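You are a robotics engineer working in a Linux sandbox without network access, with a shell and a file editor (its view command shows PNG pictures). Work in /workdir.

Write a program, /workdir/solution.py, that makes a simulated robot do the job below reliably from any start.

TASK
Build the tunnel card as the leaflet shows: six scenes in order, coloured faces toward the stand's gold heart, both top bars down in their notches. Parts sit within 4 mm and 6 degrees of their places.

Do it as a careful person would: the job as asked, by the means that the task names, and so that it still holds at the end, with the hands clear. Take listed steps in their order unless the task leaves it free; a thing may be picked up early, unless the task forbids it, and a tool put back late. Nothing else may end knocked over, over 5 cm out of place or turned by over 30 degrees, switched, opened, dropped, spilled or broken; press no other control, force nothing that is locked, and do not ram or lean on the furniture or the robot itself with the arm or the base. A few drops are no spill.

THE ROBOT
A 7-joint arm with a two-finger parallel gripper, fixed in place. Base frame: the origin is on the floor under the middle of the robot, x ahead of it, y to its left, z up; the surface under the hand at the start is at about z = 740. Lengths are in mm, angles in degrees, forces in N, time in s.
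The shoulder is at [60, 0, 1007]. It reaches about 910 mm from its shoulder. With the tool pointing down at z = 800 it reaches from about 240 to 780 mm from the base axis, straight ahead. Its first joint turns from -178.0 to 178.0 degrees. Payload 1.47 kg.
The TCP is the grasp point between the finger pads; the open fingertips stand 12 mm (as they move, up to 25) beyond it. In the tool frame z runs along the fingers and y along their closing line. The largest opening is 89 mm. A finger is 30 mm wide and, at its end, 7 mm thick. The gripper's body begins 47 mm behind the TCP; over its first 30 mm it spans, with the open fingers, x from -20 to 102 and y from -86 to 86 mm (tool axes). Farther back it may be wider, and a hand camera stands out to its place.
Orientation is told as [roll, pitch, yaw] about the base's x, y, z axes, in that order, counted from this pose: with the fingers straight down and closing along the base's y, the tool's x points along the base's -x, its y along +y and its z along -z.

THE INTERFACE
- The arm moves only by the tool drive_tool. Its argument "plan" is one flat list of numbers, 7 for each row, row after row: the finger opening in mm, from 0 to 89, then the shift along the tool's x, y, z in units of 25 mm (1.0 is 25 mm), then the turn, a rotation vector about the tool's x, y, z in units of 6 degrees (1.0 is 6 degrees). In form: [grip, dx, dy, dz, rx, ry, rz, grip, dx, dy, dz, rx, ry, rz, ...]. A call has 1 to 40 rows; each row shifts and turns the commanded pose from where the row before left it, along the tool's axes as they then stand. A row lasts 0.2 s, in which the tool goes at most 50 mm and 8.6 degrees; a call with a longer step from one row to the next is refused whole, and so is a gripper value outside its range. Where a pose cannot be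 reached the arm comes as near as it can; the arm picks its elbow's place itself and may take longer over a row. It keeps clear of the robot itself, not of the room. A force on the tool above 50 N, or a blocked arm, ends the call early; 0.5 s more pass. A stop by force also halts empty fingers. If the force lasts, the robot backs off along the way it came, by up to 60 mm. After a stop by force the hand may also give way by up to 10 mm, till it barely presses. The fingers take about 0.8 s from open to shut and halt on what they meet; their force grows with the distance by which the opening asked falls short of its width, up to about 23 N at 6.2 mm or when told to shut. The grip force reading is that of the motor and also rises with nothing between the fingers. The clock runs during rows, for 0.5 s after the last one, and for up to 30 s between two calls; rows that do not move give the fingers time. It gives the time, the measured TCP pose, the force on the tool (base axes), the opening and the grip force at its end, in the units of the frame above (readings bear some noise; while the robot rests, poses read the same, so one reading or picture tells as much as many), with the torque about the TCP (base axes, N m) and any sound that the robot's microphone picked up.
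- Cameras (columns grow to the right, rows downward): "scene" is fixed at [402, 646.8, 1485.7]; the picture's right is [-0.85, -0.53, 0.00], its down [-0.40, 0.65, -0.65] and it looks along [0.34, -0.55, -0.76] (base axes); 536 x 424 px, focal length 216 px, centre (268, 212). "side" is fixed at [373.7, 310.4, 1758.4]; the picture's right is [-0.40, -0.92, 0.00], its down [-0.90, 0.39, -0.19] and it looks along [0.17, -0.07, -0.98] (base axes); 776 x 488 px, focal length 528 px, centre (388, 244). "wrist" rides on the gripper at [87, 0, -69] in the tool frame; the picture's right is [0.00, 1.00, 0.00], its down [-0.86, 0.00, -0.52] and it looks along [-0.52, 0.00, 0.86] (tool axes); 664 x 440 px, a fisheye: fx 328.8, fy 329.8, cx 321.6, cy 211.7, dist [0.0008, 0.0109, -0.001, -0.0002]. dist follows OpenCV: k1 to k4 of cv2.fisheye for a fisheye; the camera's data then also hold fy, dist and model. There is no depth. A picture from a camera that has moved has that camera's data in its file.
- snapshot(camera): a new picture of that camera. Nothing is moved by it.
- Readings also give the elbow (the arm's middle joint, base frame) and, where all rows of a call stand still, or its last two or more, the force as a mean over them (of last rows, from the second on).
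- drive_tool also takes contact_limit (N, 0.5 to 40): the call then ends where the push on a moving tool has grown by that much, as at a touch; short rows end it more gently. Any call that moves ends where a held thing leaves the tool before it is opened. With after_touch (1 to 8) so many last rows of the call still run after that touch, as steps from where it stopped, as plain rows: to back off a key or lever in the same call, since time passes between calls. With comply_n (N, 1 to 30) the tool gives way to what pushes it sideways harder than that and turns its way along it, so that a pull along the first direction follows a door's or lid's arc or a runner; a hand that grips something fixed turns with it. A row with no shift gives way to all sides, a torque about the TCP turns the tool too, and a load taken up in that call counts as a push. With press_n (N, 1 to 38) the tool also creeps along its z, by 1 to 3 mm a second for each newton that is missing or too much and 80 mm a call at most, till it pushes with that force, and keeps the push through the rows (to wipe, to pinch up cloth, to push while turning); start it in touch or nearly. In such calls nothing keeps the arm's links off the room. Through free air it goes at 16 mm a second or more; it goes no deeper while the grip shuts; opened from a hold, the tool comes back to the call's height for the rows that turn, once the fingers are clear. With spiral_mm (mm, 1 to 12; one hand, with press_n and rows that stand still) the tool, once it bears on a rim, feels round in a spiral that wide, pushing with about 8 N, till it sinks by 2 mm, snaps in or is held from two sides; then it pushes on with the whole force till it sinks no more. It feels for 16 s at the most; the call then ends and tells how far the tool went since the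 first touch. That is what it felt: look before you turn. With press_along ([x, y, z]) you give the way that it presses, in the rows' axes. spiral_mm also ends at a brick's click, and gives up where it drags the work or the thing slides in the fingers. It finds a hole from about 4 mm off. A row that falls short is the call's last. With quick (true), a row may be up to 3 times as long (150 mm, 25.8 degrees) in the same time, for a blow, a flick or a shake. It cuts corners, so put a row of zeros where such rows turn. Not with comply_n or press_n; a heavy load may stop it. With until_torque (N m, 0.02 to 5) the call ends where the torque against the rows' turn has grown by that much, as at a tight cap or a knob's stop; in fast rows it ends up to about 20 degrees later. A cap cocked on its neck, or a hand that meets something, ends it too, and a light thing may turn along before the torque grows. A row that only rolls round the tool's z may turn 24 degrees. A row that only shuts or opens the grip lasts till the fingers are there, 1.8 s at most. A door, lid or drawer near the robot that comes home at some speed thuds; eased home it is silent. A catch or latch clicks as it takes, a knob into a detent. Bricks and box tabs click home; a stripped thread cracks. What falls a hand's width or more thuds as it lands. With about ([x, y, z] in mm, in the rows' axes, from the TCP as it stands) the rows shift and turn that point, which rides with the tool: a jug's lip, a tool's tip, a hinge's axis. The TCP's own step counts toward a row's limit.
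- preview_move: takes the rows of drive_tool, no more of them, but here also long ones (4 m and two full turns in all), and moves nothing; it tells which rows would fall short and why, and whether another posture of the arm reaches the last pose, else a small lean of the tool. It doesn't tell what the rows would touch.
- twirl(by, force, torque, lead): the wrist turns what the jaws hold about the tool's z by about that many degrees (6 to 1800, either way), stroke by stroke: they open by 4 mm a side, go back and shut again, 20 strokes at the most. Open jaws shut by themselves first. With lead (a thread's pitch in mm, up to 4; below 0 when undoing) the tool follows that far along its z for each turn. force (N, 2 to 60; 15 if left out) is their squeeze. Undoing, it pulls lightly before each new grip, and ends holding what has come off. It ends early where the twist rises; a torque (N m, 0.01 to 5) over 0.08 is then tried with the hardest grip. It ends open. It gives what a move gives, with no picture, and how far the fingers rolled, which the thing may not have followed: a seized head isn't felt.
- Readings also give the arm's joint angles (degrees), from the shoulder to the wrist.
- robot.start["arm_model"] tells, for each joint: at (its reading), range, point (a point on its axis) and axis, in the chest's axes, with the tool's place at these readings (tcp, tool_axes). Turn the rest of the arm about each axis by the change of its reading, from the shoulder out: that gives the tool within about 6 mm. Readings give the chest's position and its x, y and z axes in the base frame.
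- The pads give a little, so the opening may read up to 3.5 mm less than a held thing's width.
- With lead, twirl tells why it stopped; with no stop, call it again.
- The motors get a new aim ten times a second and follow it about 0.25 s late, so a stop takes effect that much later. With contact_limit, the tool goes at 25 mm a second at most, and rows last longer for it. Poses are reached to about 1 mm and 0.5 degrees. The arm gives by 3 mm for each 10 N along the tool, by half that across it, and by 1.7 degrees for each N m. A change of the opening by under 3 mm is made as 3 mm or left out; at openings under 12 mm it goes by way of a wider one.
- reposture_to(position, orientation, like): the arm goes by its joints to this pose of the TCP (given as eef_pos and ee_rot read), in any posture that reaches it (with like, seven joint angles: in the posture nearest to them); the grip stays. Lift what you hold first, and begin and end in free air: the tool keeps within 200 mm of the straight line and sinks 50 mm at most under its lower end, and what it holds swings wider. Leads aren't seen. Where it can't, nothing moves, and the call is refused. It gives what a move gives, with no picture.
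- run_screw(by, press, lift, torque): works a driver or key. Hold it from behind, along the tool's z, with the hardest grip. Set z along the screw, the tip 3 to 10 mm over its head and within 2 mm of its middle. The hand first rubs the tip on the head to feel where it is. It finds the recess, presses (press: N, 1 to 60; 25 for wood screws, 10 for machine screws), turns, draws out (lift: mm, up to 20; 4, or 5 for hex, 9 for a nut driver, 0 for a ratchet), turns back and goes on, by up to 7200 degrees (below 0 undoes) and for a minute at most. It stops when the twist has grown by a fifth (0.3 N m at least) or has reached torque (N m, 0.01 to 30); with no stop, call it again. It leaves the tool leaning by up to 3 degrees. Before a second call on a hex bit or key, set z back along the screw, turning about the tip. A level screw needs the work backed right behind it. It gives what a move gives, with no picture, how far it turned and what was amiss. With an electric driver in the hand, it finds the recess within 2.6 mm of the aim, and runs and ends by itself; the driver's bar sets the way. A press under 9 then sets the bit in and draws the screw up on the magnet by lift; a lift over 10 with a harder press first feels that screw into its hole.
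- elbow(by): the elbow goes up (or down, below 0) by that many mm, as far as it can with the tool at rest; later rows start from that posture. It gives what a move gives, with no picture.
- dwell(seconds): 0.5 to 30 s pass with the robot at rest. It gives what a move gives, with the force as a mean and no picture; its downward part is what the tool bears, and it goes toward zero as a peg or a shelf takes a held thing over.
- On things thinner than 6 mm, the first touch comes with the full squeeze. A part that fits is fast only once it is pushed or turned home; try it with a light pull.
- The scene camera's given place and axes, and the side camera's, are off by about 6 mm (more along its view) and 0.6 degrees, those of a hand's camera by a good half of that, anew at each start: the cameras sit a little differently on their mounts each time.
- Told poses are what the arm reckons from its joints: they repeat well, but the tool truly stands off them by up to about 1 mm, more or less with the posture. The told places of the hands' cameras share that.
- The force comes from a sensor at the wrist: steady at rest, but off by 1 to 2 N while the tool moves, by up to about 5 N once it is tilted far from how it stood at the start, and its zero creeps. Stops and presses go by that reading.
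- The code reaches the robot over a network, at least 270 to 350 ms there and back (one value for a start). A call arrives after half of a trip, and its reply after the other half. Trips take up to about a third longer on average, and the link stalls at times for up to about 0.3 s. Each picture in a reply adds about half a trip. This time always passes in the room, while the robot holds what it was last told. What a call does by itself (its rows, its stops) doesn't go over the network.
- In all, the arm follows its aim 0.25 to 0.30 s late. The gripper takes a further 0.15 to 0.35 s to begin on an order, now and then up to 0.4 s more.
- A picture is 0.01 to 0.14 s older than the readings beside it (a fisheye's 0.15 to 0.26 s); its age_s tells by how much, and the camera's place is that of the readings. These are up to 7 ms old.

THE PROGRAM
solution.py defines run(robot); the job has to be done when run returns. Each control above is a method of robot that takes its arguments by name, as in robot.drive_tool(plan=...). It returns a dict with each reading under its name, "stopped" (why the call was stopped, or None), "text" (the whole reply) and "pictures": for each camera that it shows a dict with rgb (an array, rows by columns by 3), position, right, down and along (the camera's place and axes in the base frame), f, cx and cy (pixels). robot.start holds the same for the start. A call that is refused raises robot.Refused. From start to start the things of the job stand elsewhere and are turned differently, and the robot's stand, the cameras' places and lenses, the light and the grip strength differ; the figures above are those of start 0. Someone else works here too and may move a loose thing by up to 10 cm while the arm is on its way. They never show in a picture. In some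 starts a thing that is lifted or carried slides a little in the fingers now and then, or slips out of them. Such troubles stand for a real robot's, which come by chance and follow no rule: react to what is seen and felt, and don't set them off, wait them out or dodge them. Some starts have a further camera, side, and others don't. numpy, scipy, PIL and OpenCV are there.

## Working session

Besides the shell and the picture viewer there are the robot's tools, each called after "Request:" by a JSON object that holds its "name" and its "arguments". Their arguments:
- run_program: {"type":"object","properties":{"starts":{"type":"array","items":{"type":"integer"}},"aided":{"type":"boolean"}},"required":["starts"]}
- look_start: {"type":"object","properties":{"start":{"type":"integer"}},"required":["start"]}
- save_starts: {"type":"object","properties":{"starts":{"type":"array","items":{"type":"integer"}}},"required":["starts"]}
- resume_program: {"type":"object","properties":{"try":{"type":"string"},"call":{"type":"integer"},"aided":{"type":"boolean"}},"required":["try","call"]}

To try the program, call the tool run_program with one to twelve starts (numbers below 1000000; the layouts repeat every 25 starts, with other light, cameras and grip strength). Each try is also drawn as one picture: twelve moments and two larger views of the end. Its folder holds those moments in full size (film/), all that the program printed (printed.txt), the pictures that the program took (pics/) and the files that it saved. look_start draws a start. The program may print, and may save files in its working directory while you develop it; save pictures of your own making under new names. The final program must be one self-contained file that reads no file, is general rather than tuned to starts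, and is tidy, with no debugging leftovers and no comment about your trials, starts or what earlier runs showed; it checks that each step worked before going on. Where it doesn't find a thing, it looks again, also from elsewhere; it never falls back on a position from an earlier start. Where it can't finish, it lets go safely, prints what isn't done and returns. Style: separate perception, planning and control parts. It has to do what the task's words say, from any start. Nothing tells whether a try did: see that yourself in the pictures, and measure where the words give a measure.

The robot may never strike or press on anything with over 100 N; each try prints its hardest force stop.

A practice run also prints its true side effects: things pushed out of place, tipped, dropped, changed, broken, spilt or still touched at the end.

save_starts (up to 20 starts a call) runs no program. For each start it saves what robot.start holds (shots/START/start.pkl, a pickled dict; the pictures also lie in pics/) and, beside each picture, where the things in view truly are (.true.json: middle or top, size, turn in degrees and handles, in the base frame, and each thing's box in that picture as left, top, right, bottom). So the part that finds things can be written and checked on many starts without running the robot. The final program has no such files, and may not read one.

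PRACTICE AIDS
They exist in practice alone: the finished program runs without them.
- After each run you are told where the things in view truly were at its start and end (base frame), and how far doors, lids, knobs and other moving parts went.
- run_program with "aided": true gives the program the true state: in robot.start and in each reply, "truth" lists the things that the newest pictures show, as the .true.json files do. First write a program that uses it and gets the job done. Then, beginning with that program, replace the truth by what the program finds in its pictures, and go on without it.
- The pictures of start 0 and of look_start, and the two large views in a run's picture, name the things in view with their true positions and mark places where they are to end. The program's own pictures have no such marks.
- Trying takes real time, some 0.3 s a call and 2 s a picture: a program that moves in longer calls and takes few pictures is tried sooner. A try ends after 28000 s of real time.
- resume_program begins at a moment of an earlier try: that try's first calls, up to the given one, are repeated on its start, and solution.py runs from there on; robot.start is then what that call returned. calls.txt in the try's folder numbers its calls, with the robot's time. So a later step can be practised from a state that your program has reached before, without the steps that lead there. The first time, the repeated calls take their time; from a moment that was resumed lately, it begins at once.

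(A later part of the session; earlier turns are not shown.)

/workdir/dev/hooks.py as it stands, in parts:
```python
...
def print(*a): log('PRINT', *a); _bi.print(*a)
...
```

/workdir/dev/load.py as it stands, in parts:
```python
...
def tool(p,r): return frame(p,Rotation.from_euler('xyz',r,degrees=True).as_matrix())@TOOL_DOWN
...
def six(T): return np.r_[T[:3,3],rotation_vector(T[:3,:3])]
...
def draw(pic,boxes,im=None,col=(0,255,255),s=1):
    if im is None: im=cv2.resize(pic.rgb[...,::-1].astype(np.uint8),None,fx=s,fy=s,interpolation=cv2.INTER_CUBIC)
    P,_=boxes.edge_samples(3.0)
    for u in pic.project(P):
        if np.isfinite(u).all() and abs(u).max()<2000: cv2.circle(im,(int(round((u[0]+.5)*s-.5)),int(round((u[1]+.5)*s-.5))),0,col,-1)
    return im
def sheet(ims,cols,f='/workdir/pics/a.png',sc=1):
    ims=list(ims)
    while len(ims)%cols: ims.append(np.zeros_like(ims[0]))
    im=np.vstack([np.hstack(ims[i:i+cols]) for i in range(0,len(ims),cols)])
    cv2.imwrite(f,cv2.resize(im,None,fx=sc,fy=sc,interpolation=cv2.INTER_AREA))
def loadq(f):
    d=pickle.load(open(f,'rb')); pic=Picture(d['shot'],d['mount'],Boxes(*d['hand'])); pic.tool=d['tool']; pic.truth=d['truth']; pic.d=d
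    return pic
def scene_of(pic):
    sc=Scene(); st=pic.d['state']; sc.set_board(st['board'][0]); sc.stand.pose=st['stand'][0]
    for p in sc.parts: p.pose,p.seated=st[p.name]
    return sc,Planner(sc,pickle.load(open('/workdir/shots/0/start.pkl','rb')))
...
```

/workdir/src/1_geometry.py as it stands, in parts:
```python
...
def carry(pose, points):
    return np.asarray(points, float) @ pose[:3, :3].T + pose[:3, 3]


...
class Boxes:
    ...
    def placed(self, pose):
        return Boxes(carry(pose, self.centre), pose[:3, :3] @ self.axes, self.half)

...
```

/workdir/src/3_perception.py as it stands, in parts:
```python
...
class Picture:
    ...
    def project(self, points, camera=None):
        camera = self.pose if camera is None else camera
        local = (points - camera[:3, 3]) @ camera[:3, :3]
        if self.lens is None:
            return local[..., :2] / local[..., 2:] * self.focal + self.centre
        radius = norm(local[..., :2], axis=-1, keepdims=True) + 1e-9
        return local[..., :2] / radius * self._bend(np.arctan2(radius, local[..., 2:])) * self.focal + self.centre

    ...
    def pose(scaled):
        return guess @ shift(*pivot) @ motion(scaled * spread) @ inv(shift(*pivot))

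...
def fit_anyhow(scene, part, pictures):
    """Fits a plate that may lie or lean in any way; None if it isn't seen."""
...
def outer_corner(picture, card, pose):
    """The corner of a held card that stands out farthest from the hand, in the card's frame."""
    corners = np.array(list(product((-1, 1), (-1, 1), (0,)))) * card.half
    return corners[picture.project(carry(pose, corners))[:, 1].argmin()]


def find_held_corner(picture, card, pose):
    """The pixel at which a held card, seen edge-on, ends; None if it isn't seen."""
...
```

```bash
cd /workdir && awk -F'[][]' '$2+0>295' runs/018_start17/log.txt | grep -v track_stand | cut -c1-190 | head -120
```

```text
[ 300.2]   pic 36 [515.4 241.6 978.4  89.8 -22.1  -0.3]
[ 303.7]   pic 37 [480.  241.1 956.7  89.6 -37.8  -0.1]
[ 303.7] fit_standing  cottage card [p36,p37] => Fit([570.1 237.2 832.9  72.6 -66.7 -73.2] hits 181 miss 5 doubt 0.33) 
[ 303.7] is_home  cottage card => False 
[ 303.7] choose_transfer  cottage card => T(depth 34 open 13 scoop 0 at [ 0.  43.3] pick [569.8 241.7 876.5  89.9  -0.   -0. ] -> hover 44 [570.8 240.9 823.4  69.2 -69.3 -69.3]) 
[ 314.8] feel  => False 
[ 317.8]   pic 38 [570.1 242.  877.1  89.9   0.1  -0. ]
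[ 322.3]   pic 39 [569.7 242.1 987.7  89.9  -0.   -0.2]
[ 322.3] held_pose  p39 => [[569.7 242.1 908.   69.4 -69.3 -69.5],4.0] 
[ 331.6]   stop [569.9 242.  880.6  89.8   0.1   0.2] stopped in row 39: the force on the tool changed by as much as was ask [-0.2, 0.1, -0.1] w 2.0
[ 331.6] feel  => True 
[ 336.9] PRINT cottage card: it slid in the fingers and was put back
[ 340.9]   pic 40 [514.9 235.9 987.5  89.9 -22.2  -0.1]
[ 340.9] fit_standing  cottage card [p40] => Fit([568.6 236.9 832.9  72.6 -66.9 -73.3] hits 97 miss 3 doubt 0.45) 
[ 340.9] is_home  cottage card => False 
[ 340.9] choose_transfer  cottage card => T(depth 34 open 13 scoop 0 at [ 0.  43.3] pick [568.5 241.5 876.5  89.7  -0.   -0. ] -> hover 44 [569.5 240.6 823.4  69.1 -69.5 -69.5]) 
[ 351.0] feel  => False 
[ 353.8]   pic 41 [568.8 241.2 877.1  89.7   0.    0.1]
[ 358.4]   pic 42 [568.5 241.6 987.1  89.7   0.1  -0. ]
[ 358.4] held_pose  p42 => [[568.4 241.9 917.8  69.1 -69.4 -69.6],2.9] 
[ 367.8]   stop [568.9 241.6 875.5  89.8   0.1   0.4] stopped in row 40: the force on the tool changed by as much as was ask [-0.2, 0.2, -0.4] w 1.6
[ 367.8] feel  => True 
[ 373.2] PRINT cottage card: it slid in the fingers and was put back
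[ 377.3]   pic 43 [513.5 235.9 986.6  89.7 -21.9   0.1]
[ 377.3] fit_standing  cottage card [p43] => Fit([567.2 237.4 832.8  72.6 -66.8 -72.9] hits 97 miss 3 doubt 0.45) 
[ 377.3] is_home  cottage card => False 
[ 377.3] choose_transfer  cottage card => T(depth 34 open 13 scoop 0 at [ 0.  43.3] pick [567.  241.8 876.3  90.   -0.   -0. ] -> hover 44 [568.4 240.4 823.4  69.1 -69.5 -69.5]) 
[ 388.4] feel  => False 
[ 391.4]   pic 44 [567.2 241.7 876.9  90.2  -0.1   0.2]
[ 396.0]   pic 45 [566.5 241.7 987.1  90.4   0.1   0.2]
[ 396.0] held_pose  p45 => [[566.4 241.6 921.1  69.3 -69.  -68.9],2.7] 
[ 405.5]   stop [567.9 241.9 874.6  89.9   0.1   0.4] stopped in row 40: the force on the tool changed by as much as was ask [0.0, 0.4, 0.2] w 1.6
[ 405.5] feel  => True 
[ 411.1] PRINT cottage card: it slid in the fingers and was put back
[ 415.1]   pic 46 [511.2 235.6 987.2  90.3 -22.2  -0.1]
[ 415.1] fit_standing  cottage card [p46] => Fit([565.8 237.6 832.   72.6 -67.  -72.2] hits 95 miss 4 doubt 0.46) 
[ 415.1] is_home  cottage card => False 
[ 415.1] choose_transfer  cottage card => T(depth 34 open 13 scoop 0 at [ 0.  43.3] pick [565.8 241.6 875.4  90.3  -0.   -0. ] -> hover 44 [567.8 239.9 823.4  69.3 -69.3 -69.3]) 
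[ 424.8] feel  => False 
[ 427.6]   pic 47 [566.1 241.2 876.2  90.1  -0.3  -0.2]
[ 432.1]   pic 48 [565.9 241.4 987.3  90.1   0.1   0.2]
[ 432.1] held_pose  p48 => [[565.8 241.4 910.   69.1 -69.2 -69.1],3.7] 
[ 441.6] feel  => False 
[ 447.2] PRINT cottage card: it slid in the fingers and was put back
[ 451.3]   pic 49 [510.4 235.3 985.3  90.2 -21.7   0. ]
[ 451.3] fit_standing  cottage card [p49] => Fit([563.6 241.1 829.7  71.5 -68.  -69.8] hits 86 miss 4 doubt 0.47) 
[ 451.3] is_home  cottage card => False 
[ 451.3] choose_transfer  cottage card => T(depth 34 open 13 scoop 0 at [ 0.  43.3] pick [564.  242.9 873.   91.   -0.   -0. ] -> hover 44 [566.9 240.  823.4  69.3 -69.3 -69.3]) 
[ 466.1] feel  => False 
[ 469.2]   pic 50 [565.  242.8 873.6  90.7  -0.3  -0.2]
[ 473.8]   pic 51 [563.6 242.7 986.9  91.   -0.1  -0.2]
[ 473.8] held_pose  p51 => [[563.7 243.1 904.4  70.  -68.5 -68.6],4.2] 
[ 483.3]   stop [564.5 242.9 873.5  90.9  -0.1  -0.2] stopped in row 40: the force on the tool changed by as much as was ask [0.2, -0.5, 1.0] w 2.0
[ 483.3] feel  => True 
[ 489.0] PRINT cottage card: it slid in the fingers and was put back
[ 493.0]   pic 52 [507.9 239.4 983.8  91.2 -22.   -0. ]
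[ 493.0] fit_standing  cottage card [p52] => Fit([562.6 240.4 827.5  70.8 -68.  -68.8] hits 88 miss 4 doubt 0.46) 
[ 493.0] is_home  cottage card => False 
[ 493.0] choose_transfer  cottage card => T(depth 34 open 13 scoop 0 at [ 0.  43.3] pick [562.9 241.3 870.8  91.4  -0.   -0. ] -> hover 44 [565.3 240.  823.4  69.6 -68.7 -68.7]) 
[ 502.3] feel  => False 
[ 505.3]   pic 53 [563.  241.1 871.6  91.2  -0.3   0.1]
[ 509.8]   pic 54 [562.7 241.3 987.7  91.4  -0.    0.1]
[ 509.8] held_pose  p54 => [[562.7 241.3 910.7  69.9 -68.3 -68.2],3.7] 
[ 519.7]   stop [563.6 241.7 871.6  91.4  -0.    0.1] stopped in row 40: the force on the tool changed by as much as was ask [-0.2, 0.0, 1.1] w 1.6
[ 519.7] feel  => True 
[ 525.0] PRINT cottage card: it slid in the fingers and was put back
[ 529.0]   pic 55 [507.2 239.3 981.5  91.4 -22.   -0.7]
[ 529.0] fit_standing  cottage card [p55] => Fit([561.4 240.5 827.1  70.7 -67.9 -68.4] hits 86 miss 4 doubt 0.46) 
[ 529.0] is_home  cottage card => False 
[ 529.0] choose_transfer  cottage card => T(depth 34 open 13 scoop 0 at [ 0.  43.3] pick [561.6 241.1 870.4  91.7  -0.   -0. ] -> hover 44 [563.9 240.  823.4  69.9 -68.3 -68.3]) 
[ 538.2] feel  => False 
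[ 541.3]   pic 56 [562.2 241.2 871.   91.6  -0.3  -0. ]
[ 545.8]   pic 57 [561.2 241.8 987.4  91.7  -0.1  -0. ]
[ 545.8] held_pose  p57 => [[561.4 241.7 892.1  70.2 -68.1 -68. ],5.3] 
[ 556.5] feel  => False 
[ 562.2] PRINT cottage card: it slid in the fingers and was put back
[ 566.3]   pic 58 [505.7 239.  979.9  91.8 -22.   -0.6]
[ 566.3] fit_standing  cottage card [p58] => Fit([561.1 240.8 826.7  70.7 -67.7 -68.1] hits 84 miss 4 doubt 0.46) 
[ 566.3] is_home  cottage card => False 
[ 566.3] choose_transfer  cottage card => T(depth 34 open 13 scoop 0 at [ 0.  43.3] pick [561.3 241.3 870.1  92.   -0.   -0. ] -> hover 44 [563.2 240.1 823.4  70.  -68.1 -68.1]) 
[ 581.0] feel  => False 
[ 584.0]   pic 59 [561.6 240.9 869.6  92.1  -0.4   0.1]
[ 588.5]   pic 60 [561.5 241.1 985.9  92.3  -0.2   0.1]
[ 588.5] held_pose  p60 => [[561.8 241.3 909.6  70.4 -67.8 -67.4],3.7] 
[ 599.3] feel  => False 
[ 605.0] PRINT cottage card: it slid in the fingers and was put back
[ 609.1]   pic 61 [505.8 238.5 979.9  91.8 -22.   -0.9]
[ 609.1] fit_standing  cottage card [p61] => Fit([560.6 240.8 826.3  70.7 -67.6 -67.9] hits 84 miss 4 doubt 0.46) 
[ 609.1] is_home  cottage card => False 
[ 609.1] choose_transfer  cottage card => T(depth 34 open 13 scoop 0 at [ 0.  43.3] pick [560.7 241.2 869.7  92.1  -0.   -0. ] -> hover 44 [562.6 240.1 823.4  70.3 -67.7 -67.7]) 
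[ 619.9] feel  => False 
[ 622.7]   pic 62 [561.4 241.  870.4  92.2   0.   -0.1]
[ 627.2]   pic 63 [560.9 241.3 987.7  92.4   0.1  -0.1]
[ 627.2] held_pose  p63 => [[560.7 241.6 908.   70.4 -67.4 -67.6],4.0] 
[ 637.9] feel  => False 
[ 643.6] PRINT cottage card: it slid in the fingers and was put back
[ 647.7]   pic 64 [505.2 239.1 979.2  92.  -21.9  -1. ]
[ 647.7] fit_standing  cottage card [p64] => Fit([560.1 240.8 826.2  70.7 -67.4 -67.5] hits 86 miss 1 doubt 0.46) 
[ 647.7] is_home  cottage card => False 
[ 647.7] choose_transfer  cottage card => T(depth 34 open 13 scoop 0 at [ 0.  43.3] pick [560.2 241.  869.5  92.5  -0.   -0. ] -> hover 44 [562.  240.  823.4  70.3 -67.6 -67.6]) 
[ 658.2] feel  => False 
[ 661.0]   pic 65 [560.4 241.1 870.4  92.3  -0.1  -0. ]
[ 665.6]   pic 66 [559.9 241.5 987.5  92.8  -0.   -0. ]
[ 665.6] held_pose  p66 => [[559.9 241.4 890.   70.6 -67.2 -67.2],5.7] 
[ 676.3] feel  => False 
[ 682.6] PRINT cottage card: it slid in the fingers and was put back
[ 686.7]   pic 67 [504.  238.4 979.   92.7 -21.9  -1. ]
[ 686.7] fit_standing  cottage card [p67] => Fit([559.7 240.5 825.9  70.3 -67.5 -66.9] hits 92 miss 2 doubt 0.46) 
[ 686.7] is_home  cottage card => False 
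[ 686.7] choose_transfer  cottage card => T(depth 34 open 13 scoop 0 at [ 0.  43.3] pick [559.7 240.1 869.2  92.7  -0.   -0. ] -> hover 44 [561.4 240.  823.4  70.4 -67.6 -67.6]) 
[ 696.1] feel  => False 
[ 699.1]   pic 68 [559.9 240.3 869.4  92.6   0.   -0.1]
[ 703.2]   stop [559.4 239.9 975.2  92.7   0.2  -0.1] stopped in row 5: the held thing left the tool; the commanded pose is  [-0.2, 0.0, -0.1] w 0.0
[ 705.0] PRINT cottage card: it slipped out of the fingers
[ 708.8]   pic 69 [ 458.4  240.8 1077.7  149.1  -15.1   -0.2]
[ 708.8] PRINT Not in its seat: cottage card, garden card, window card, right bar, left bar
```

```bash
cd /workdir && awk -F'[][]' '$2+0>600' runs/018_start15/log.txt | grep -v -E "track_stand|pic |evidence" | cut -c1-200 | head -70
```

```text
[ 604.9] fit_standing  left bar [p70] => Fit([387.6 427.9 764.9  69.2 -69.3 -69.4] hits 66 miss 2 doubt 0.43) 
[ 604.9] is_home  left bar => False 
[ 604.9] choose_transfer  left bar => T(depth 22 open 24 scoop 0 at [ 0.  19.1] pick [387.6 427.9 783.9  89.9  -0.   -0. ] -> hover 36 [534.  383.8 872.8   0.2 127.2 127.2]) 
[ 622.0] feel  => False 
[ 628.5]   stop [387.2 427.5 885.2  89.9   0.2  -0. ] stopped in row 5: the held thing left the tool; the commanded pose is  [0.0, 1.2, -0.1] w 0.0
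[ 630.3] PRINT left bar: it slipped out of the fingers
[ 638.6] fit_standing  left bar [p71] => Fit([386.  427.6 764.8  72.5 -72.9 -67.2] hits 13 miss 23 doubt 0.67) 
[ 647.3] fit_standing  left bar [p71,p72] => Fit([380.5 428.9 775.3  70.4 -70.7 -68.6] hits 65 miss 24 doubt 0.28) 
[ 662.3] find_roughly  left bar [p73,p74,p75] => [372.4 420.4 753.8] 
[ 700.6] fit_anyhow  left bar [p76,p77,p78,p79] => Fit([ 372.5  428.5  760.6 -106.2  106.6  -35.1] hits 345 miss 32 doubt 0.13) (2.4s)
[ 700.6] is_home  left bar => False 
[ 700.6] choose_transfer  left bar => T(depth 5 open 46 scoop 15 at [0. 0.] pick [364.5 428.6 782.2  89.8 -21.5   0.1] -> hover 25 [ 506.7  115.1  767.8 -127.2  127.4    0. ]) (5.1s)
[ 728.5] feel  => False 
[ 733.6]   stop [364.7 428.4 807.3  89.5 -21.6  -0. ] stopped in row 5: the held thing left the tool; the commanded pose is  [0.0, 0.5, 0.5] w 0.0
[ 735.4] PRINT left bar: it slipped out of the fingers
[ 750.5] find_roughly  left bar [p80,p81,p82] => [357.4 465.4 873.8] 
[ 775.0] fit_anyhow  left bar [p83,p84,p85,p86] => Fit([374.1 427.9 764.3 -69.4 -68.7  69.1] hits 269 miss 4 doubt 0.26) (2.0s)
[ 775.0] is_home  left bar => False 
[ 775.0] choose_transfer  left bar => T(depth 22 open 24 scoop 0 at [ -0.  -19.1] pick [374.2 427.9 783.3  89.5   0.2   0.1] -> hover 25 [382.6 565.4 764.8 -94.2 -94.   49. ]) (24.1s)
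[ 821.0] feel  => False 
[ 848.8]   stop [371.7 566.3 778.6  89.9 -35.    0.1] stopped in row 18: the force on the tool changed by as much as was ask [-0.3, 0.3, 1.3] w 6.1
[ 848.8] feel  => True 
[ 869.0] find_roughly  left bar [p87,p88,p89] => [357.6 540.4 873.8] 
[ 893.3] fit_anyhow  left bar [p90,p91,p92,p93] => Fit([370.1 565.9 754.1  -7.6   7.6 -90. ] hits 379 miss 40 doubt 0.23) (2.3s)
[ 893.3] is_home  left bar => False 
[ 893.3] choose_transfer  left bar => T(depth 5 open 46 scoop 15 at [0. 0.] pick [367.5 565.9 776.9  89.8  -5.3   0.1] -> hover 25 [506.7 115.1 767.8   0.    0.   89.9]) (2.9s)
[ 918.7] feel  => False 
[ 927.1] PRINT left bar: the fingers did not get hold of it
[ 942.7] find_roughly  left bar [p94,p95,p96] => [372.6 555.4 873.8] 
[ 967.2] fit_anyhow  left bar [p97,p98,p99,p100] => Fit([ 379.1  566.6  754.3 -121.4 -121.8   12.1] hits 347 miss 42 doubt 0.27) (2.6s)
[ 967.2] is_home  left bar => False 
[ 967.2] choose_transfer  left bar => T(depth 5 open 46 scoop 15 at [44.  0.] pick [376.9 610.7 777.   90.2  -3.9   0.2] -> hover 25 [ 507.6  565.1  767.8 -127.2  127.4    0. ]) (2.9s)
[ 991.3] feel  => False 
[ 993.6]   stop [376.7 611.  779.4  90.1  -3.9   0.2] stopped in row 1: the held thing left the tool; the commanded pose is  [-0.2, 1.3, 1.7] w 0.0
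[ 999.5] PRINT left bar: the fingers did not get hold of it
[1014.6] find_roughly  left bar [p101,p102,p103] => [372.6 555.4 873.8] 
[1039.0] fit_anyhow  left bar [p104,p105,p106,p107] => Fit([382.  567.3 754.6  -8.4   8.6 -93.1] hits 337 miss 42 doubt 0.27) (2.3s)
[1039.0] is_home  left bar => False 
[1039.0] choose_transfer  left bar => T(depth 5 open 46 scoop 15 at [0. 0.] pick [379.9 567.5 777.5  86.6  -4.2   0.4] -> hover 25 [506.7 115.1 767.8   0.    0.   89.9]) (3.2s)
[1060.1] feel  => False 
[1061.9]   stop [379.2 567.1 779.4  86.6  -4.1   0.5] stopped in row 1: the held thing left the tool; the commanded pose is  [-0.4, 0.8, 1.6] w 0.0
[1067.8] PRINT left bar: the fingers did not get hold of it
[1083.0] find_roughly  left bar [p108,p109,p110] => [372.6 555.4 873.8] 
[1107.3] fit_anyhow  left bar [p111,p112,p113,p114] => Fit([ 388.2  567.8  754.8 -124.5 -117.7   12. ] hits 340 miss 37 doubt 0.26) (2.3s)
[1107.3] is_home  left bar => False 
[1107.3] choose_transfer  left bar => T(depth 5 open 46 scoop 15 at [44.  0.] pick [388.7 611.9 777.6 -93.2  -3.5   0.3] -> hover 25 [ 507.6  565.1  767.8 -127.2  127.4    0. ]) (2.9s)
[1134.5] feel  => False 
[1137.2]   stop [387.6 612.  779.3 -93.2  -3.4   0.4] stopped in row 1: the held thing left the tool; the commanded pose is  [-0.2, 1.0, 1.9] w 0.0
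[1143.1] PRINT left bar: the fingers did not get hold of it
[1164.1] find_roughly  left bar [p115,p116,p117] => [372.6 555.4 873.8] 
[1188.4] fit_anyhow  left bar [p118,p119,p120,p121] => Fit([393.1 567.9 754.7  -8.7   9.2 -95.2] hits 344 miss 38 doubt 0.26) (2.5s)
[1188.4] is_home  left bar => False 
[1188.4] choose_transfer  left bar => T(depth 5 open 46 scoop 15 at [-44.   0.] pick [395.4 612.  777.4  84.5  -3.7   0.6] -> hover 25 [507.6 565.1 767.8   0.    0.   89.9]) (2.9s)
[1207.5] feel  => False 
[1209.2]   stop [396.  612.2 779.1  84.4  -3.8   0.5] stopped in row 1: the held thing left the tool; the commanded pose is  [-0.6, 1.1, 3.9] w 0.0
[1215.3] PRINT left bar: the fingers did not get hold of it
[1230.5] find_roughly  left bar [p122,p123,p124] => [372.6 555.4 873.8] 
[1254.8] fit_anyhow  left bar [p125,p126,p127,p128] => Fit([401.6 567.  755.   -9.    9.4 -96. ] hits 320 miss 27 doubt 0.25) 
[1254.8] is_home  left bar => False 
[1254.8] choose_transfer  left bar => T(depth 5 open 46 scoop 15 at [0. 0.] pick [399.8 567.4 777.9  83.7  -3.4   0.8] -> hover 25 [506.7 115.1 767.8   0.    0.   89.9]) (2.6s)
[1274.6] feel  => False 
[1276.9]   stop [399.4 567.6 779.3  83.8  -3.4   0.7] stopped in row 1: the held thing left the tool; the commanded pose is  [-0.3, 1.3, 1.9] w 0.0
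[1282.8] PRINT left bar: the fingers did not get hold of it
[1297.9] find_roughly  left bar [p129,p130,p131] => [387.6 555.4 873.8] 
[1322.1] fit_anyhow  left bar [p132,p133,p134,p135] => Fit([410.8 567.1 754.5  -8.7   9.3 -96.7] hits 344 miss 35 doubt 0.28) 
[1322.1] is_home  left bar => False 
[1322.1] choose_transfer  left bar => T(depth 5 open 46 scoop 15 at [22.  0.] pick [406.2 545.7 777.6  83.   -3.7   0.8] -> hover 25 [506.7 115.1 767.8   0.    0.   89.9]) (2.9s)
[1345.2] feel  => False 
[1347.4]   stop [406.1 546.  779.5  83.4  -3.7   0.6] stopped in row 1: the held thing left the tool; the commanded pose is  [0.0, 1.2, 1.5] w 0.0
[1353.5] PRINT left bar: the fingers did not get hold of it
```

```bash
cd /workdir && awk -F'[][]' '$2+0>228 && $2+0<304' runs/018_start17/log.txt | cut -c1-190; cd dev; cat > t14.py <<'E'
exec(open('load.py').read())
# usage: run part pics...
run,name=sys.argv[1:3]
pics=[loadq('../runs/%s/p%03d.pkl'%(run,int(f))) for f in sys.argv[3:]]
sc,pl=scene_of(pics[-1]); part=[p for p in sc.parts if p.name.startswith(name)][0]
part.pose=None
f=fit_anyhow(sc,part,pics); print(six(f.pose),f.hits,f.misses,f.doubt)
ims=[]
for p in pics:
    im=draw(p,part.shape.placed(f.pose),s=2); c=(p.project(f.pose[:3,3])*2).astype(int)
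    im=np.pad(im,((300,300),(300,300),(0,0)))[c[1]+300-220:c[1]+300+220,c[0]+300-300:c[0]+300+300]
    ims.append(im)
sheet(ims,2)
E
python t14.py 018_start15 left 90 91 92 93
```

```text
[ 230.2]   pic 28 [536.8 240.9 977.3  90.  -22.1  -0. ]
[ 230.2] track_stand  [p28] => Fit([581.1 240.7 748.9  -0.   -0.    0. ] hits 244 miss 0 doubt 0.12) 
[ 233.6]   pic 29 [501.1 240.6 957.   89.9 -38.    0.2]
[ 233.6] track_stand  [p29] => Fit([581.4 240.7 748.9  -0.   -0.   -0.1] hits 194 miss 1 doubt 0.14) 
[ 233.6] fit_standing  forest card [p28,p29] => Fit([592.  241.2 823.6  68.4 -69.8 -69.1] hits 144 miss 7 doubt 0.98) 
[ 233.6] is_home  forest card => True 
[ 238.2]   pic 30 [544.9 465.7 955.7  90.1 -22.1  -0. ]
[ 238.2] track_stand  [p30] => Fit([580.6 238.6 748.9  -0.   -0.   -0. ] hits 32 miss 1 doubt 0.74) 
[ 238.2] track_stand  [p30] => Fit([580.5 238.6 748.9  -0.   -0.   -0.1] hits 32 miss 1 doubt 0.74) 
[ 238.2] fit_standing  cottage card [p30] => Fit([602.4 465.6 801.8  67.7 -67.8 -70.3] hits 120 miss 5 doubt 0.45) 
[ 238.2] is_home  cottage card => False 
[ 238.2] choose_transfer  cottage card => T(depth 30 open 20 scoop 0 at [-1.3 47.5] pick [600.5 466.9 849.3  89.9  -0.  -15. ] -> hover 44 [570.4 240.7 823.4  69.3 -69.3 -69.3]) 
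[ 255.7] feel  => False 
[ 258.7]   pic 31 [600.9 466.4 849.7  89.7  -0.5 -15. ]
[ 263.5]   pic 32 [600.3 466.8 991.4  90.2  -0.3 -15. ]
[ 263.5] held_pose  p32 => [[600.6 465.9 941.7  69.6 -69.4 -69.1],0.8] 
[ 268.7]   pic 33 [ 570.   241.9 1006.1   89.9    0.2  -14.9]
[ 268.7] held_pose  p33 => [[569.8 241.2 958.9  69.  -69.3 -69.3],1.9] 
[ 268.7] track_stand  [p33] => Fit([581.4 240.9 748.9  -0.   -0.   -0.1] hits 91 miss 0 doubt 0.16) 
[ 274.2]   pic 34 [570.5 241.7 914.9  90.   -0.1 -15.4]
[ 274.2] held_pose  p34 => [[570.6 240.5 866.2  69.8 -69.1 -69.7],5.1] 
[ 274.2] track_stand  [p34] => Fit([581.2 240.6 748.9  -0.   -0.   -0. ] hits 88 miss 0 doubt 0.12) 
[ 283.3]   stop [570.5 241.4 899.9  90.    0.  -15.1] stopped in row 12: the force on the tool changed by as much as was ask [-0.4, -0.3, 1.7] w 2.0
[ 283.3] feel  => True 
[ 286.5]   pic 35 [570.3 242.2 915.3  89.9   0.3 -14.7]
[ 286.5] held_pose  p35 => [[570.1 240.3 866.3  69.  -69.1 -69.4],1.1] 
[ 286.5] track_stand  [p35] => Fit([581.5 240.3 748.9  -0.   -0.   -0. ] hits 91 miss 0 doubt 0.12) 
[ 292.1]   stop [570.5 238.6 894.4  90.   -0.2 -14. ] stopped in row 14: the force on the tool changed by as much as was ask [-0.2, -1.9, -0.7] w 2.0
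[ 292.1] feel  => True 
[ 300.2]   pic 36 [515.4 241.6 978.4  89.8 -22.1  -0.3]
[ 300.2] track_stand  [p36] => Fit([582.1 240.8 748.9  -0.   -0.   -0.2] hits 203 miss 0 doubt 0.14) 
[ 303.7]   pic 37 [480.  241.1 956.7  89.6 -37.8  -0.1]
[ 303.7] track_stand  [p37] => Fit([581.8 240.9 748.9  -0.   -0.   -0.1] hits 188 miss 4 doubt 0.14) 
[ 303.7] fit_standing  cottage card [p36,p37] => Fit([570.1 237.2 832.9  72.6 -66.7 -73.2] hits 181 miss 5 doubt 0.33) 
[ 303.7] is_home  cottage card => False 
[ 303.7] choose_transfer  cottage card => T(depth 34 open 13 scoop 0 at [ 0.  43.3] pick [569.8 241.7 876.5  89.9  -0.   -0. ] -> hover 44 [570.8 240.9 823.4  69.2 -69.3 -69.3]) 
[370.05 565.89 754.07  -7.64   7.56 -90.02] 379 40 [0.18 0.08 0.23 0.87 0.31 0.11]
```

View /workdir/pics/a.png

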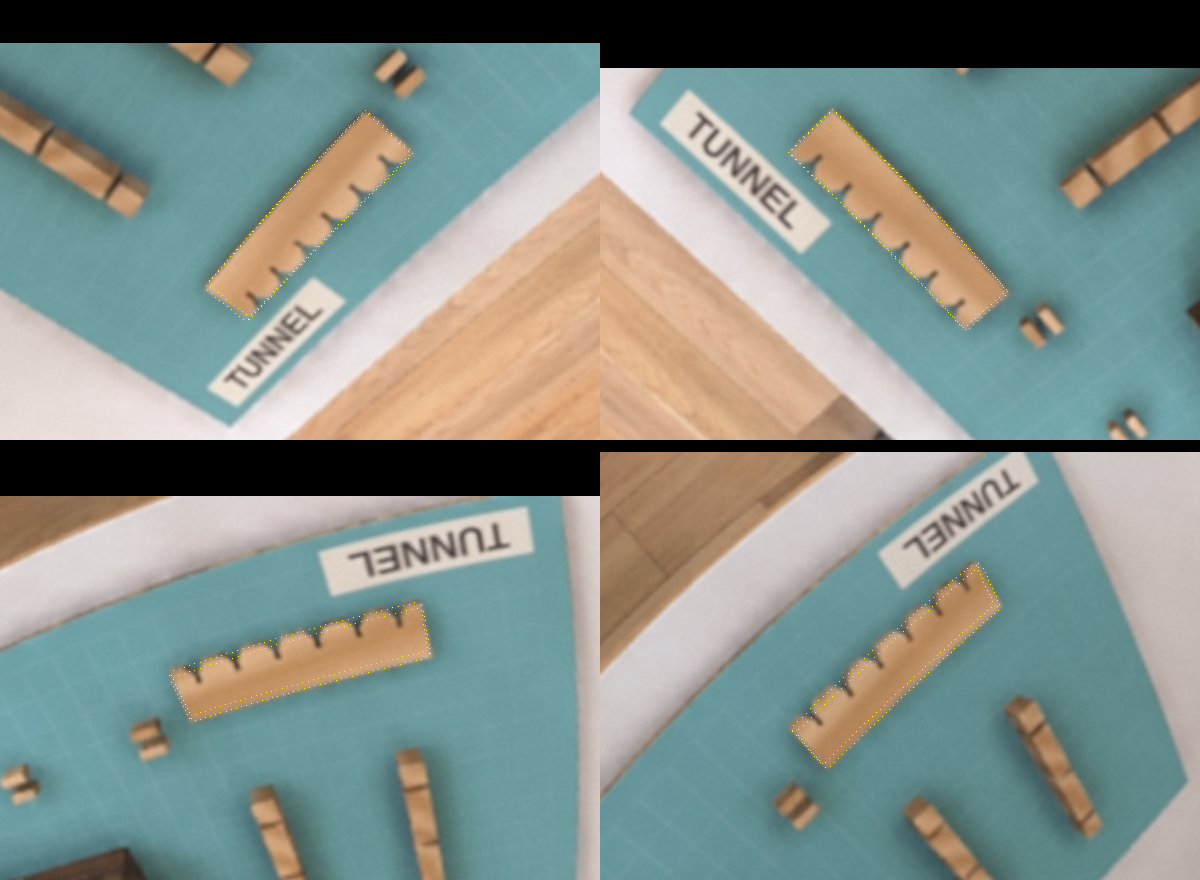

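```bash
cd /workdir/dev; cat > t15.py <<'E'
exec(open('load.py').read())
# usage: run card pics... : held corner crops
run,name=sys.argv[1:3]
ims=[]
for f in sys.argv[3:]:
    p=loadq('../runs/%s/p%03d.pkl'%(run,int(f)))
    sc,pl=scene_of(p); card=[q for q in sc.parts if q.name.startswith(name)][0]
    pose=p.tool@p.d['hold']; e=p.project(carry(pose,outer_corner(p,card,pose))); seen=find_held_corner(p,card,pose)
    print(f,e,seen)
    im=cv2.resize(p.rgb[...,::-1].astype(np.uint8),None,fx=2,fy=2,interpolation=cv2.INTER_CUBIC)
    cv2.circle(im,tuple((e*2).astype(int)),2,(0,255,255),-1)
    if seen is not None: cv2.line(im,tuple((seen*2+(-25,0)).astype(int)),tuple((seen*2+(-10,0)).astype(int)),(0,255,0),1)
    im=im[:640,520:780].copy(); cv2.putText(im,f,(5,20),0,.7,(255,255,255),2); ims.append(im)
sheet(ims,len(ims))
E
python t15.py 018_start17 cottage 31 32 33 34 38 39
```

```text
31 [315.04  86.48] [312.5   86.51]
32 [314.15  85.75] [312.5   86.55]
33 [314.26  88.22] [312.5   86.39]
34 [316.14  84.6 ] [312.    89.69]
38 [318.37  55.03] [318.    59.91]
39 [319.03  53.95] [316.38  54.82]
```

View /workdir/pics/a.png

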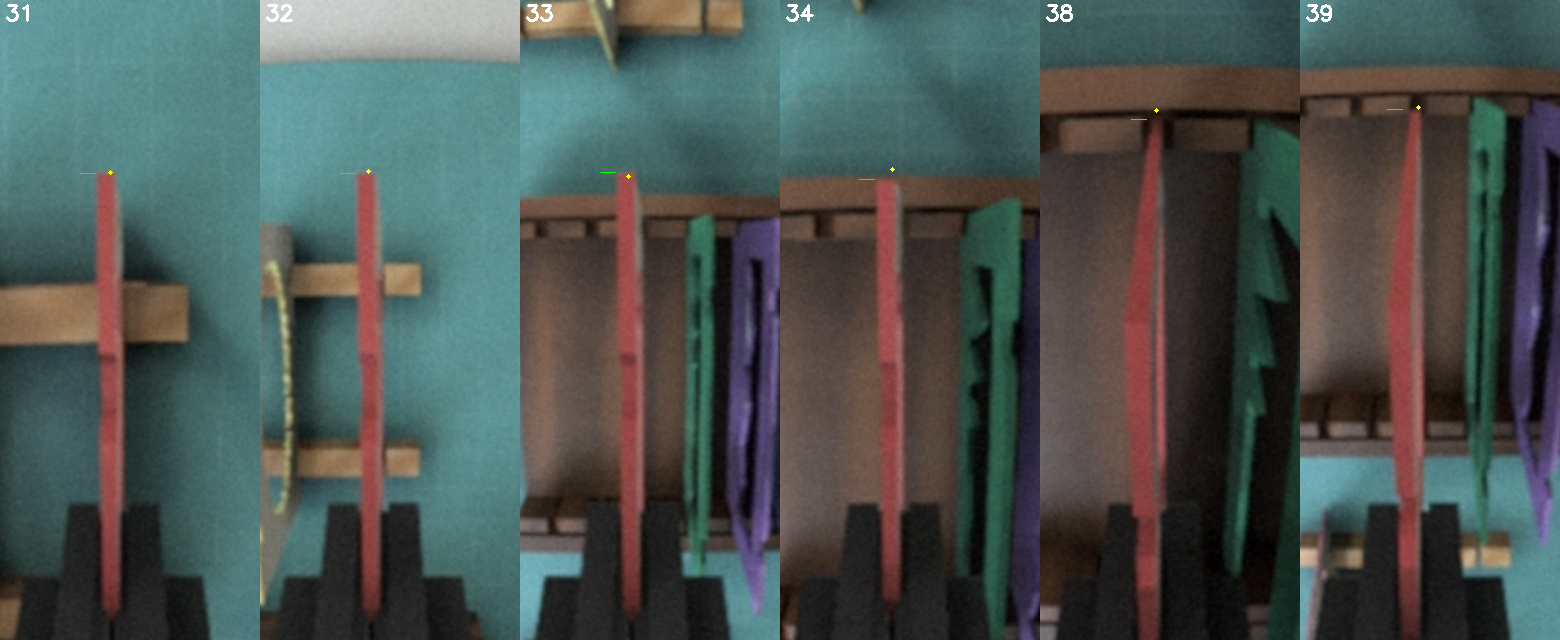

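```bash
cd /workdir && awk -F'[][]' '$2+0>405 && $2+0<640' runs/018_start11/log.txt | grep -v -E "track_stand" | cut -c1-190; grep -h -E "held_pose|PRINT|stop" runs/018_start7/log.txt | cut -c1-130 | head -40
```

```text
[ 413.9]   pic 49 [422.  339.5 978.6  90.1 -22.1  -0. ]
[ 417.6]   pic 50 [386.5 339.9 957.   89.9 -37.7   0.2]
[ 417.6] fit_standing  window card [p49,p50] => Fit([476.8 339.6 822.3  68.3 -69.2 -70. ] hits 152 miss 5 doubt 1.09) 
[ 417.6] is_home  window card => True 
[ 425.2]   pic 51 [345.4 252.4 873.7  90.  -22.1   0.1]
[ 425.2] fit_standing  right bar [p51] => Fit([387.2 251.5 765.1  69.5 -69.6 -69.1] hits 64 miss 1 doubt 0.44) 
[ 425.2] is_home  right bar => False 
[ 425.2] choose_transfer  right bar => T(depth 22 open 24 scoop 0 at [ 0.  19.1] pick [387.3 251.5 784.2  89.9  -0.   -0. ] -> hover 36 [533.6 294.1 873.3   0.  127.3 127.3]) 
[ 441.1] feel  => False 
[ 454.5]   pic 52 [533.2 293.9 941.1  -0.2  -0.1   0.1]
[ 457.1]   pic 53 [531.4 294.4 928.1  -0.1   0.    0.1]
[ 461.5]   stop [532.  294.7 910.4   0.3  -0.    0.1] stopped in row 13: the force on the tool changed by as much as was ask [-0.2, -0.1, 0.8] w 6.0
[ 461.5] feel  => True 
[ 464.6]   pic 54 [531.  294.2 928.    0.3  -0.1   0.1]
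[ 470.1]   stop [529.4 294.9 910.4   0.2  -0.   -0. ] stopped in row 13: the force on the tool changed by as much as was ask [0.1, -0.6, 1.0] w 6.0
[ 470.1] feel  => True 
[ 473.2]   pic 55 [531.3 294.  928.3   0.2   0.   -0.1]
[ 478.8]   stop [532.8 294.6 910.3   0.2   0.   -0.1] stopped in row 13: the force on the tool changed by as much as was ask [0.0, -0.1, 0.3] w 6.0
[ 478.8] feel  => True 
[ 482.0]   pic 56 [530.7 294.7 928.2  -0.3  -0.   -0. ]
[ 487.4]   stop [531.7 295.7 910.5  -0.3  -0.   -0.1] stopped in row 13: the force on the tool changed by as much as was ask [0.1, -0.1, 0.5] w 6.0
[ 487.4] feel  => True 
[ 490.5]   pic 57 [530.9 294.5 928.1   0.2  -0.   -0. ]
[ 496.8]   stop [531.6 292.7 918.    0.2   0.   -0.1] stopped in row 10: the force on the tool changed by as much as was ask [0.2, 0.3, 0.2] w 6.0
[ 496.8] feel  => True 
[ 499.6]   pic 58 [530.5 293.7 928.8   0.2  -0.   -0. ]
[ 505.3]   stop [528.9 294.8 910.4   0.   -0.3  -0.2] stopped in row 14: the force on the tool changed by as much as was ask [0.0, 0.1, 0.7] w 6.0
[ 505.3] feel  => True 
[ 508.4]   pic 59 [531.  293.9 928.2   0.5   0.3   0.1]
[ 513.9]   stop [534.4 294.6 910.6   0.1  -0.2   0.1] stopped in row 13: the force on the tool changed by as much as was ask [-1.0, -0.6, 1.0] w 6.0
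[ 513.9] feel  => True 
[ 515.6] PRINT right bar: it does not go into its place
[ 530.2]   stop [382.3 114.9 802.3  89.9  -0.   -0.1] stopped in row 7: the force on the tool changed by as much as was aske [0.1, 0.1, 0.4] w 6.0
[ 530.2] feel  => True 
[ 543.8]   pic 60 [349.9 119.5 875.8  90.  -16.2   2.2]
[ 543.8] fit_standing  right bar [p60] => Fit([382.5 115.5 765.4  69.5 -69.8 -69.2] hits 77 miss 1 doubt 0.44) 
[ 543.8] is_home  right bar => False 
[ 543.8] choose_transfer  right bar => T(depth 22 open 24 scoop 0 at [ 0.  19.1] pick [382.7 115.4 784.4  89.8  -0.   -0. ] -> hover 36 [ 531.7  294.2  873.3    0.3 -127.1 -127.1]) 
[ 559.4] feel  => False 
[ 572.7]   pic 61 [532.7 294.2 942.1   0.4  -0.1  -0.2]
[ 575.1]   pic 62 [531.9 293.8 928.5  -0.1  -0.1  -0.1]
[ 584.9] feel  => False 
[ 593.1]   pic 63 [531.9 252.4 981.7   0.1  -0.1 -22.1]
[ 597.7]   pic 64 [531.5 336.7 981.4   0.1  -0.1  22.1]
[ 597.7] fit_standing  right bar [p63,p64] => Fit([532.1 293.4 873.3   0.  127.5 126.8] hits 116 miss 0 doubt 0.20) 
[ 597.7] is_home  right bar => True 
[ 607.5]   pic 65 [344.9 427.7 873.8  89.9 -22.1  -0.1]
[ 607.5] fit_standing  left bar [p65] => Fit([387.1 427.7 765.2  69.2 -69.2 -69.3] hits 66 miss 2 doubt 0.43) 
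[ 607.5] is_home  left bar => False 
[ 607.5] choose_transfer  left bar => T(depth 22 open 24 scoop 0 at [ 0.  19.1] pick [387.1 427.7 784.3  90.   -0.   -0. ] -> hover 36 [ 533.5  383.7  873.3    0.1 -127.2 -127.2]) 
[ 626.9] feel  => False 
[  80.0] held_pose  p11 => [[605.5 -35.6 960.2  69.4 -69.  -69.3],13.5] 
[  89.0]   stop [605.7 -35.1 861.1  90.2   0.1  -0.1] stopped in row 38: the force on the tool changed by as much as was ask [-0.2
[  94.2] PRINT sky card: it slid in the fingers and was put back
[ 124.9] held_pose  p14 => [[604.8 -36.4 957.   69.  -69.4 -69.3],11.6] 
[ 133.9]   stop [605.8 -36.3 862.4  89.7   0.1   0.2] stopped in row 38: the force on the tool changed by as much as was ask [0.0,
[ 139.3] PRINT sky card: it slid in the fingers and was put back
[ 170.8] held_pose  p17 => [[608.1 -26.8 931.7  62.  -71.5 -65.4],0.2] 
[ 176.0] held_pose  p18 => [[687.  189.2 936.3  68.7 -69.5 -69.7],0.2] 
[ 180.4] held_pose  p19 => [[686.9 187.6 867.4  68.7 -69.5 -69.7],0.1] 
[ 228.6]   stop [561.1 414.3 946.9  89.7  -0.   -0.3] stopped in row 5: the held thing left the tool; the commanded pose is  [0.4,
[ 230.4] PRINT mountain card: it slipped out of the fingers
[ 255.1] held_pose  p26 => [[563.3 404.2 954.3  75.4 -68.3 -75. ],0.2] 
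[ 260.1] held_pose  p27 => [[664.8 188.9 957.9  69.2 -69.6 -69.8],0.9] 
[ 265.6] held_pose  p28 => [[664.  188.3 868.6  68.7 -69.8 -69.6],0.2] 
[ 275.9]   stop [665.1 187.  885.1  89.7  -0.1   0.2] stopped in row 18: the force on the tool changed by as much as was ask [0.0,
[ 321.2] held_pose  p33 => [[649.7 -36.6 960.9  69.3 -69.5 -69.5],5.4] 
[ 333.7]   stop [651.3 -36.3 846.4  89.8  -0.4   0. ] stopped in row 10: the force on the tool changed by as much as was ask [0.6,
[ 339.1] PRINT forest card: it slid in the fingers and was put back
[ 372.7] held_pose  p36 => [[650.8 -37.2 913.6  69.1 -69.4 -69.6],7.1] 
[ 376.5]   stop [650.9 -36.7 950.2  89.7   0.2  -0. ] stopped in row 13: the held thing left the tool; the commanded pose is [0.6,
[ 378.5] PRINT forest card: it slipped out of the fingers
[ 410.9] held_pose  p39 => [[650.6 -38.3 964.1  69.2 -69.4 -69.3],6.3] 
[ 423.4]   stop [651.6 -37.7 846.2  90.   -0.1   0.1] stopped in row 11: the force on the tool changed by as much as was ask [0.6,
[ 428.9] PRINT forest card: it slid in the fingers and was put back
[ 462.4] held_pose  p42 => [[649.9 -39.1 967.6  69.2 -69.5 -69.7],7.5] 
[ 473.8]   stop [651.5 -38.7 861.6  89.5  -0.1   0.1] stopped in row 6: the force on the tool changed by as much as was aske [0.9,
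[ 479.0] PRINT forest card: it slid in the fingers and was put back
[ 511.8]   stop [650.4 -38.  958.2  90.   -0.1  -0.3] stopped in row 5: the held thing left the tool; the commanded pose is  [1.0,
[ 513.7] PRINT forest card: it slipped out of the fingers
[ 545.3] held_pose  p47 => [[650.6 -41.3 950.6  69.2 -69.5 -69.7],1.8] 
[ 550.5] held_pose  p48 => [[642.8 190.7 958.6  69.2 -69.5 -69.7],0.1] 
[ 556.0] held_pose  p49 => [[642.4 189.3 867.2  69.2 -69.5 -69.7],0.3] 
[ 565.6]   stop [643.5 188.7 866.6  89.7   0.1  -0.1] stopped in row 27: the force on the tool changed by as much as was ask [-0.1
[ 603.7] held_pose  p54 => [[651.  415.1 944.2  69.3 -69.4 -69.3],0.5] 
[ 608.9] held_pose  p55 => [[619.7 189.  952.3  68.7 -69.7 -69.8],0.5] 
[ 614.0] held_pose  p56 => [[619.3 188.2 867.8  68.9 -69.5 -69.5],0.8] 
[ 621.9]   stop [621.4 176.2 872.4  89.7   0.1 -15. ] stopped in row 25: the force on the tool changed by as much as was ask [0.0,
[ 668.7] held_pose  p61 => [[560.8 -35.5 934.   69.3 -69.2 -69.4],2.6] 
[ 674.0] held_pose  p62 => [[598.8 190.6 957.3  69.9 -68.8 -70. ],3.9] 
[ 679.1] held_pose  p63 => [[598.4 189.2 866.4  69.  -69.6 -69.7],0.4] 
```

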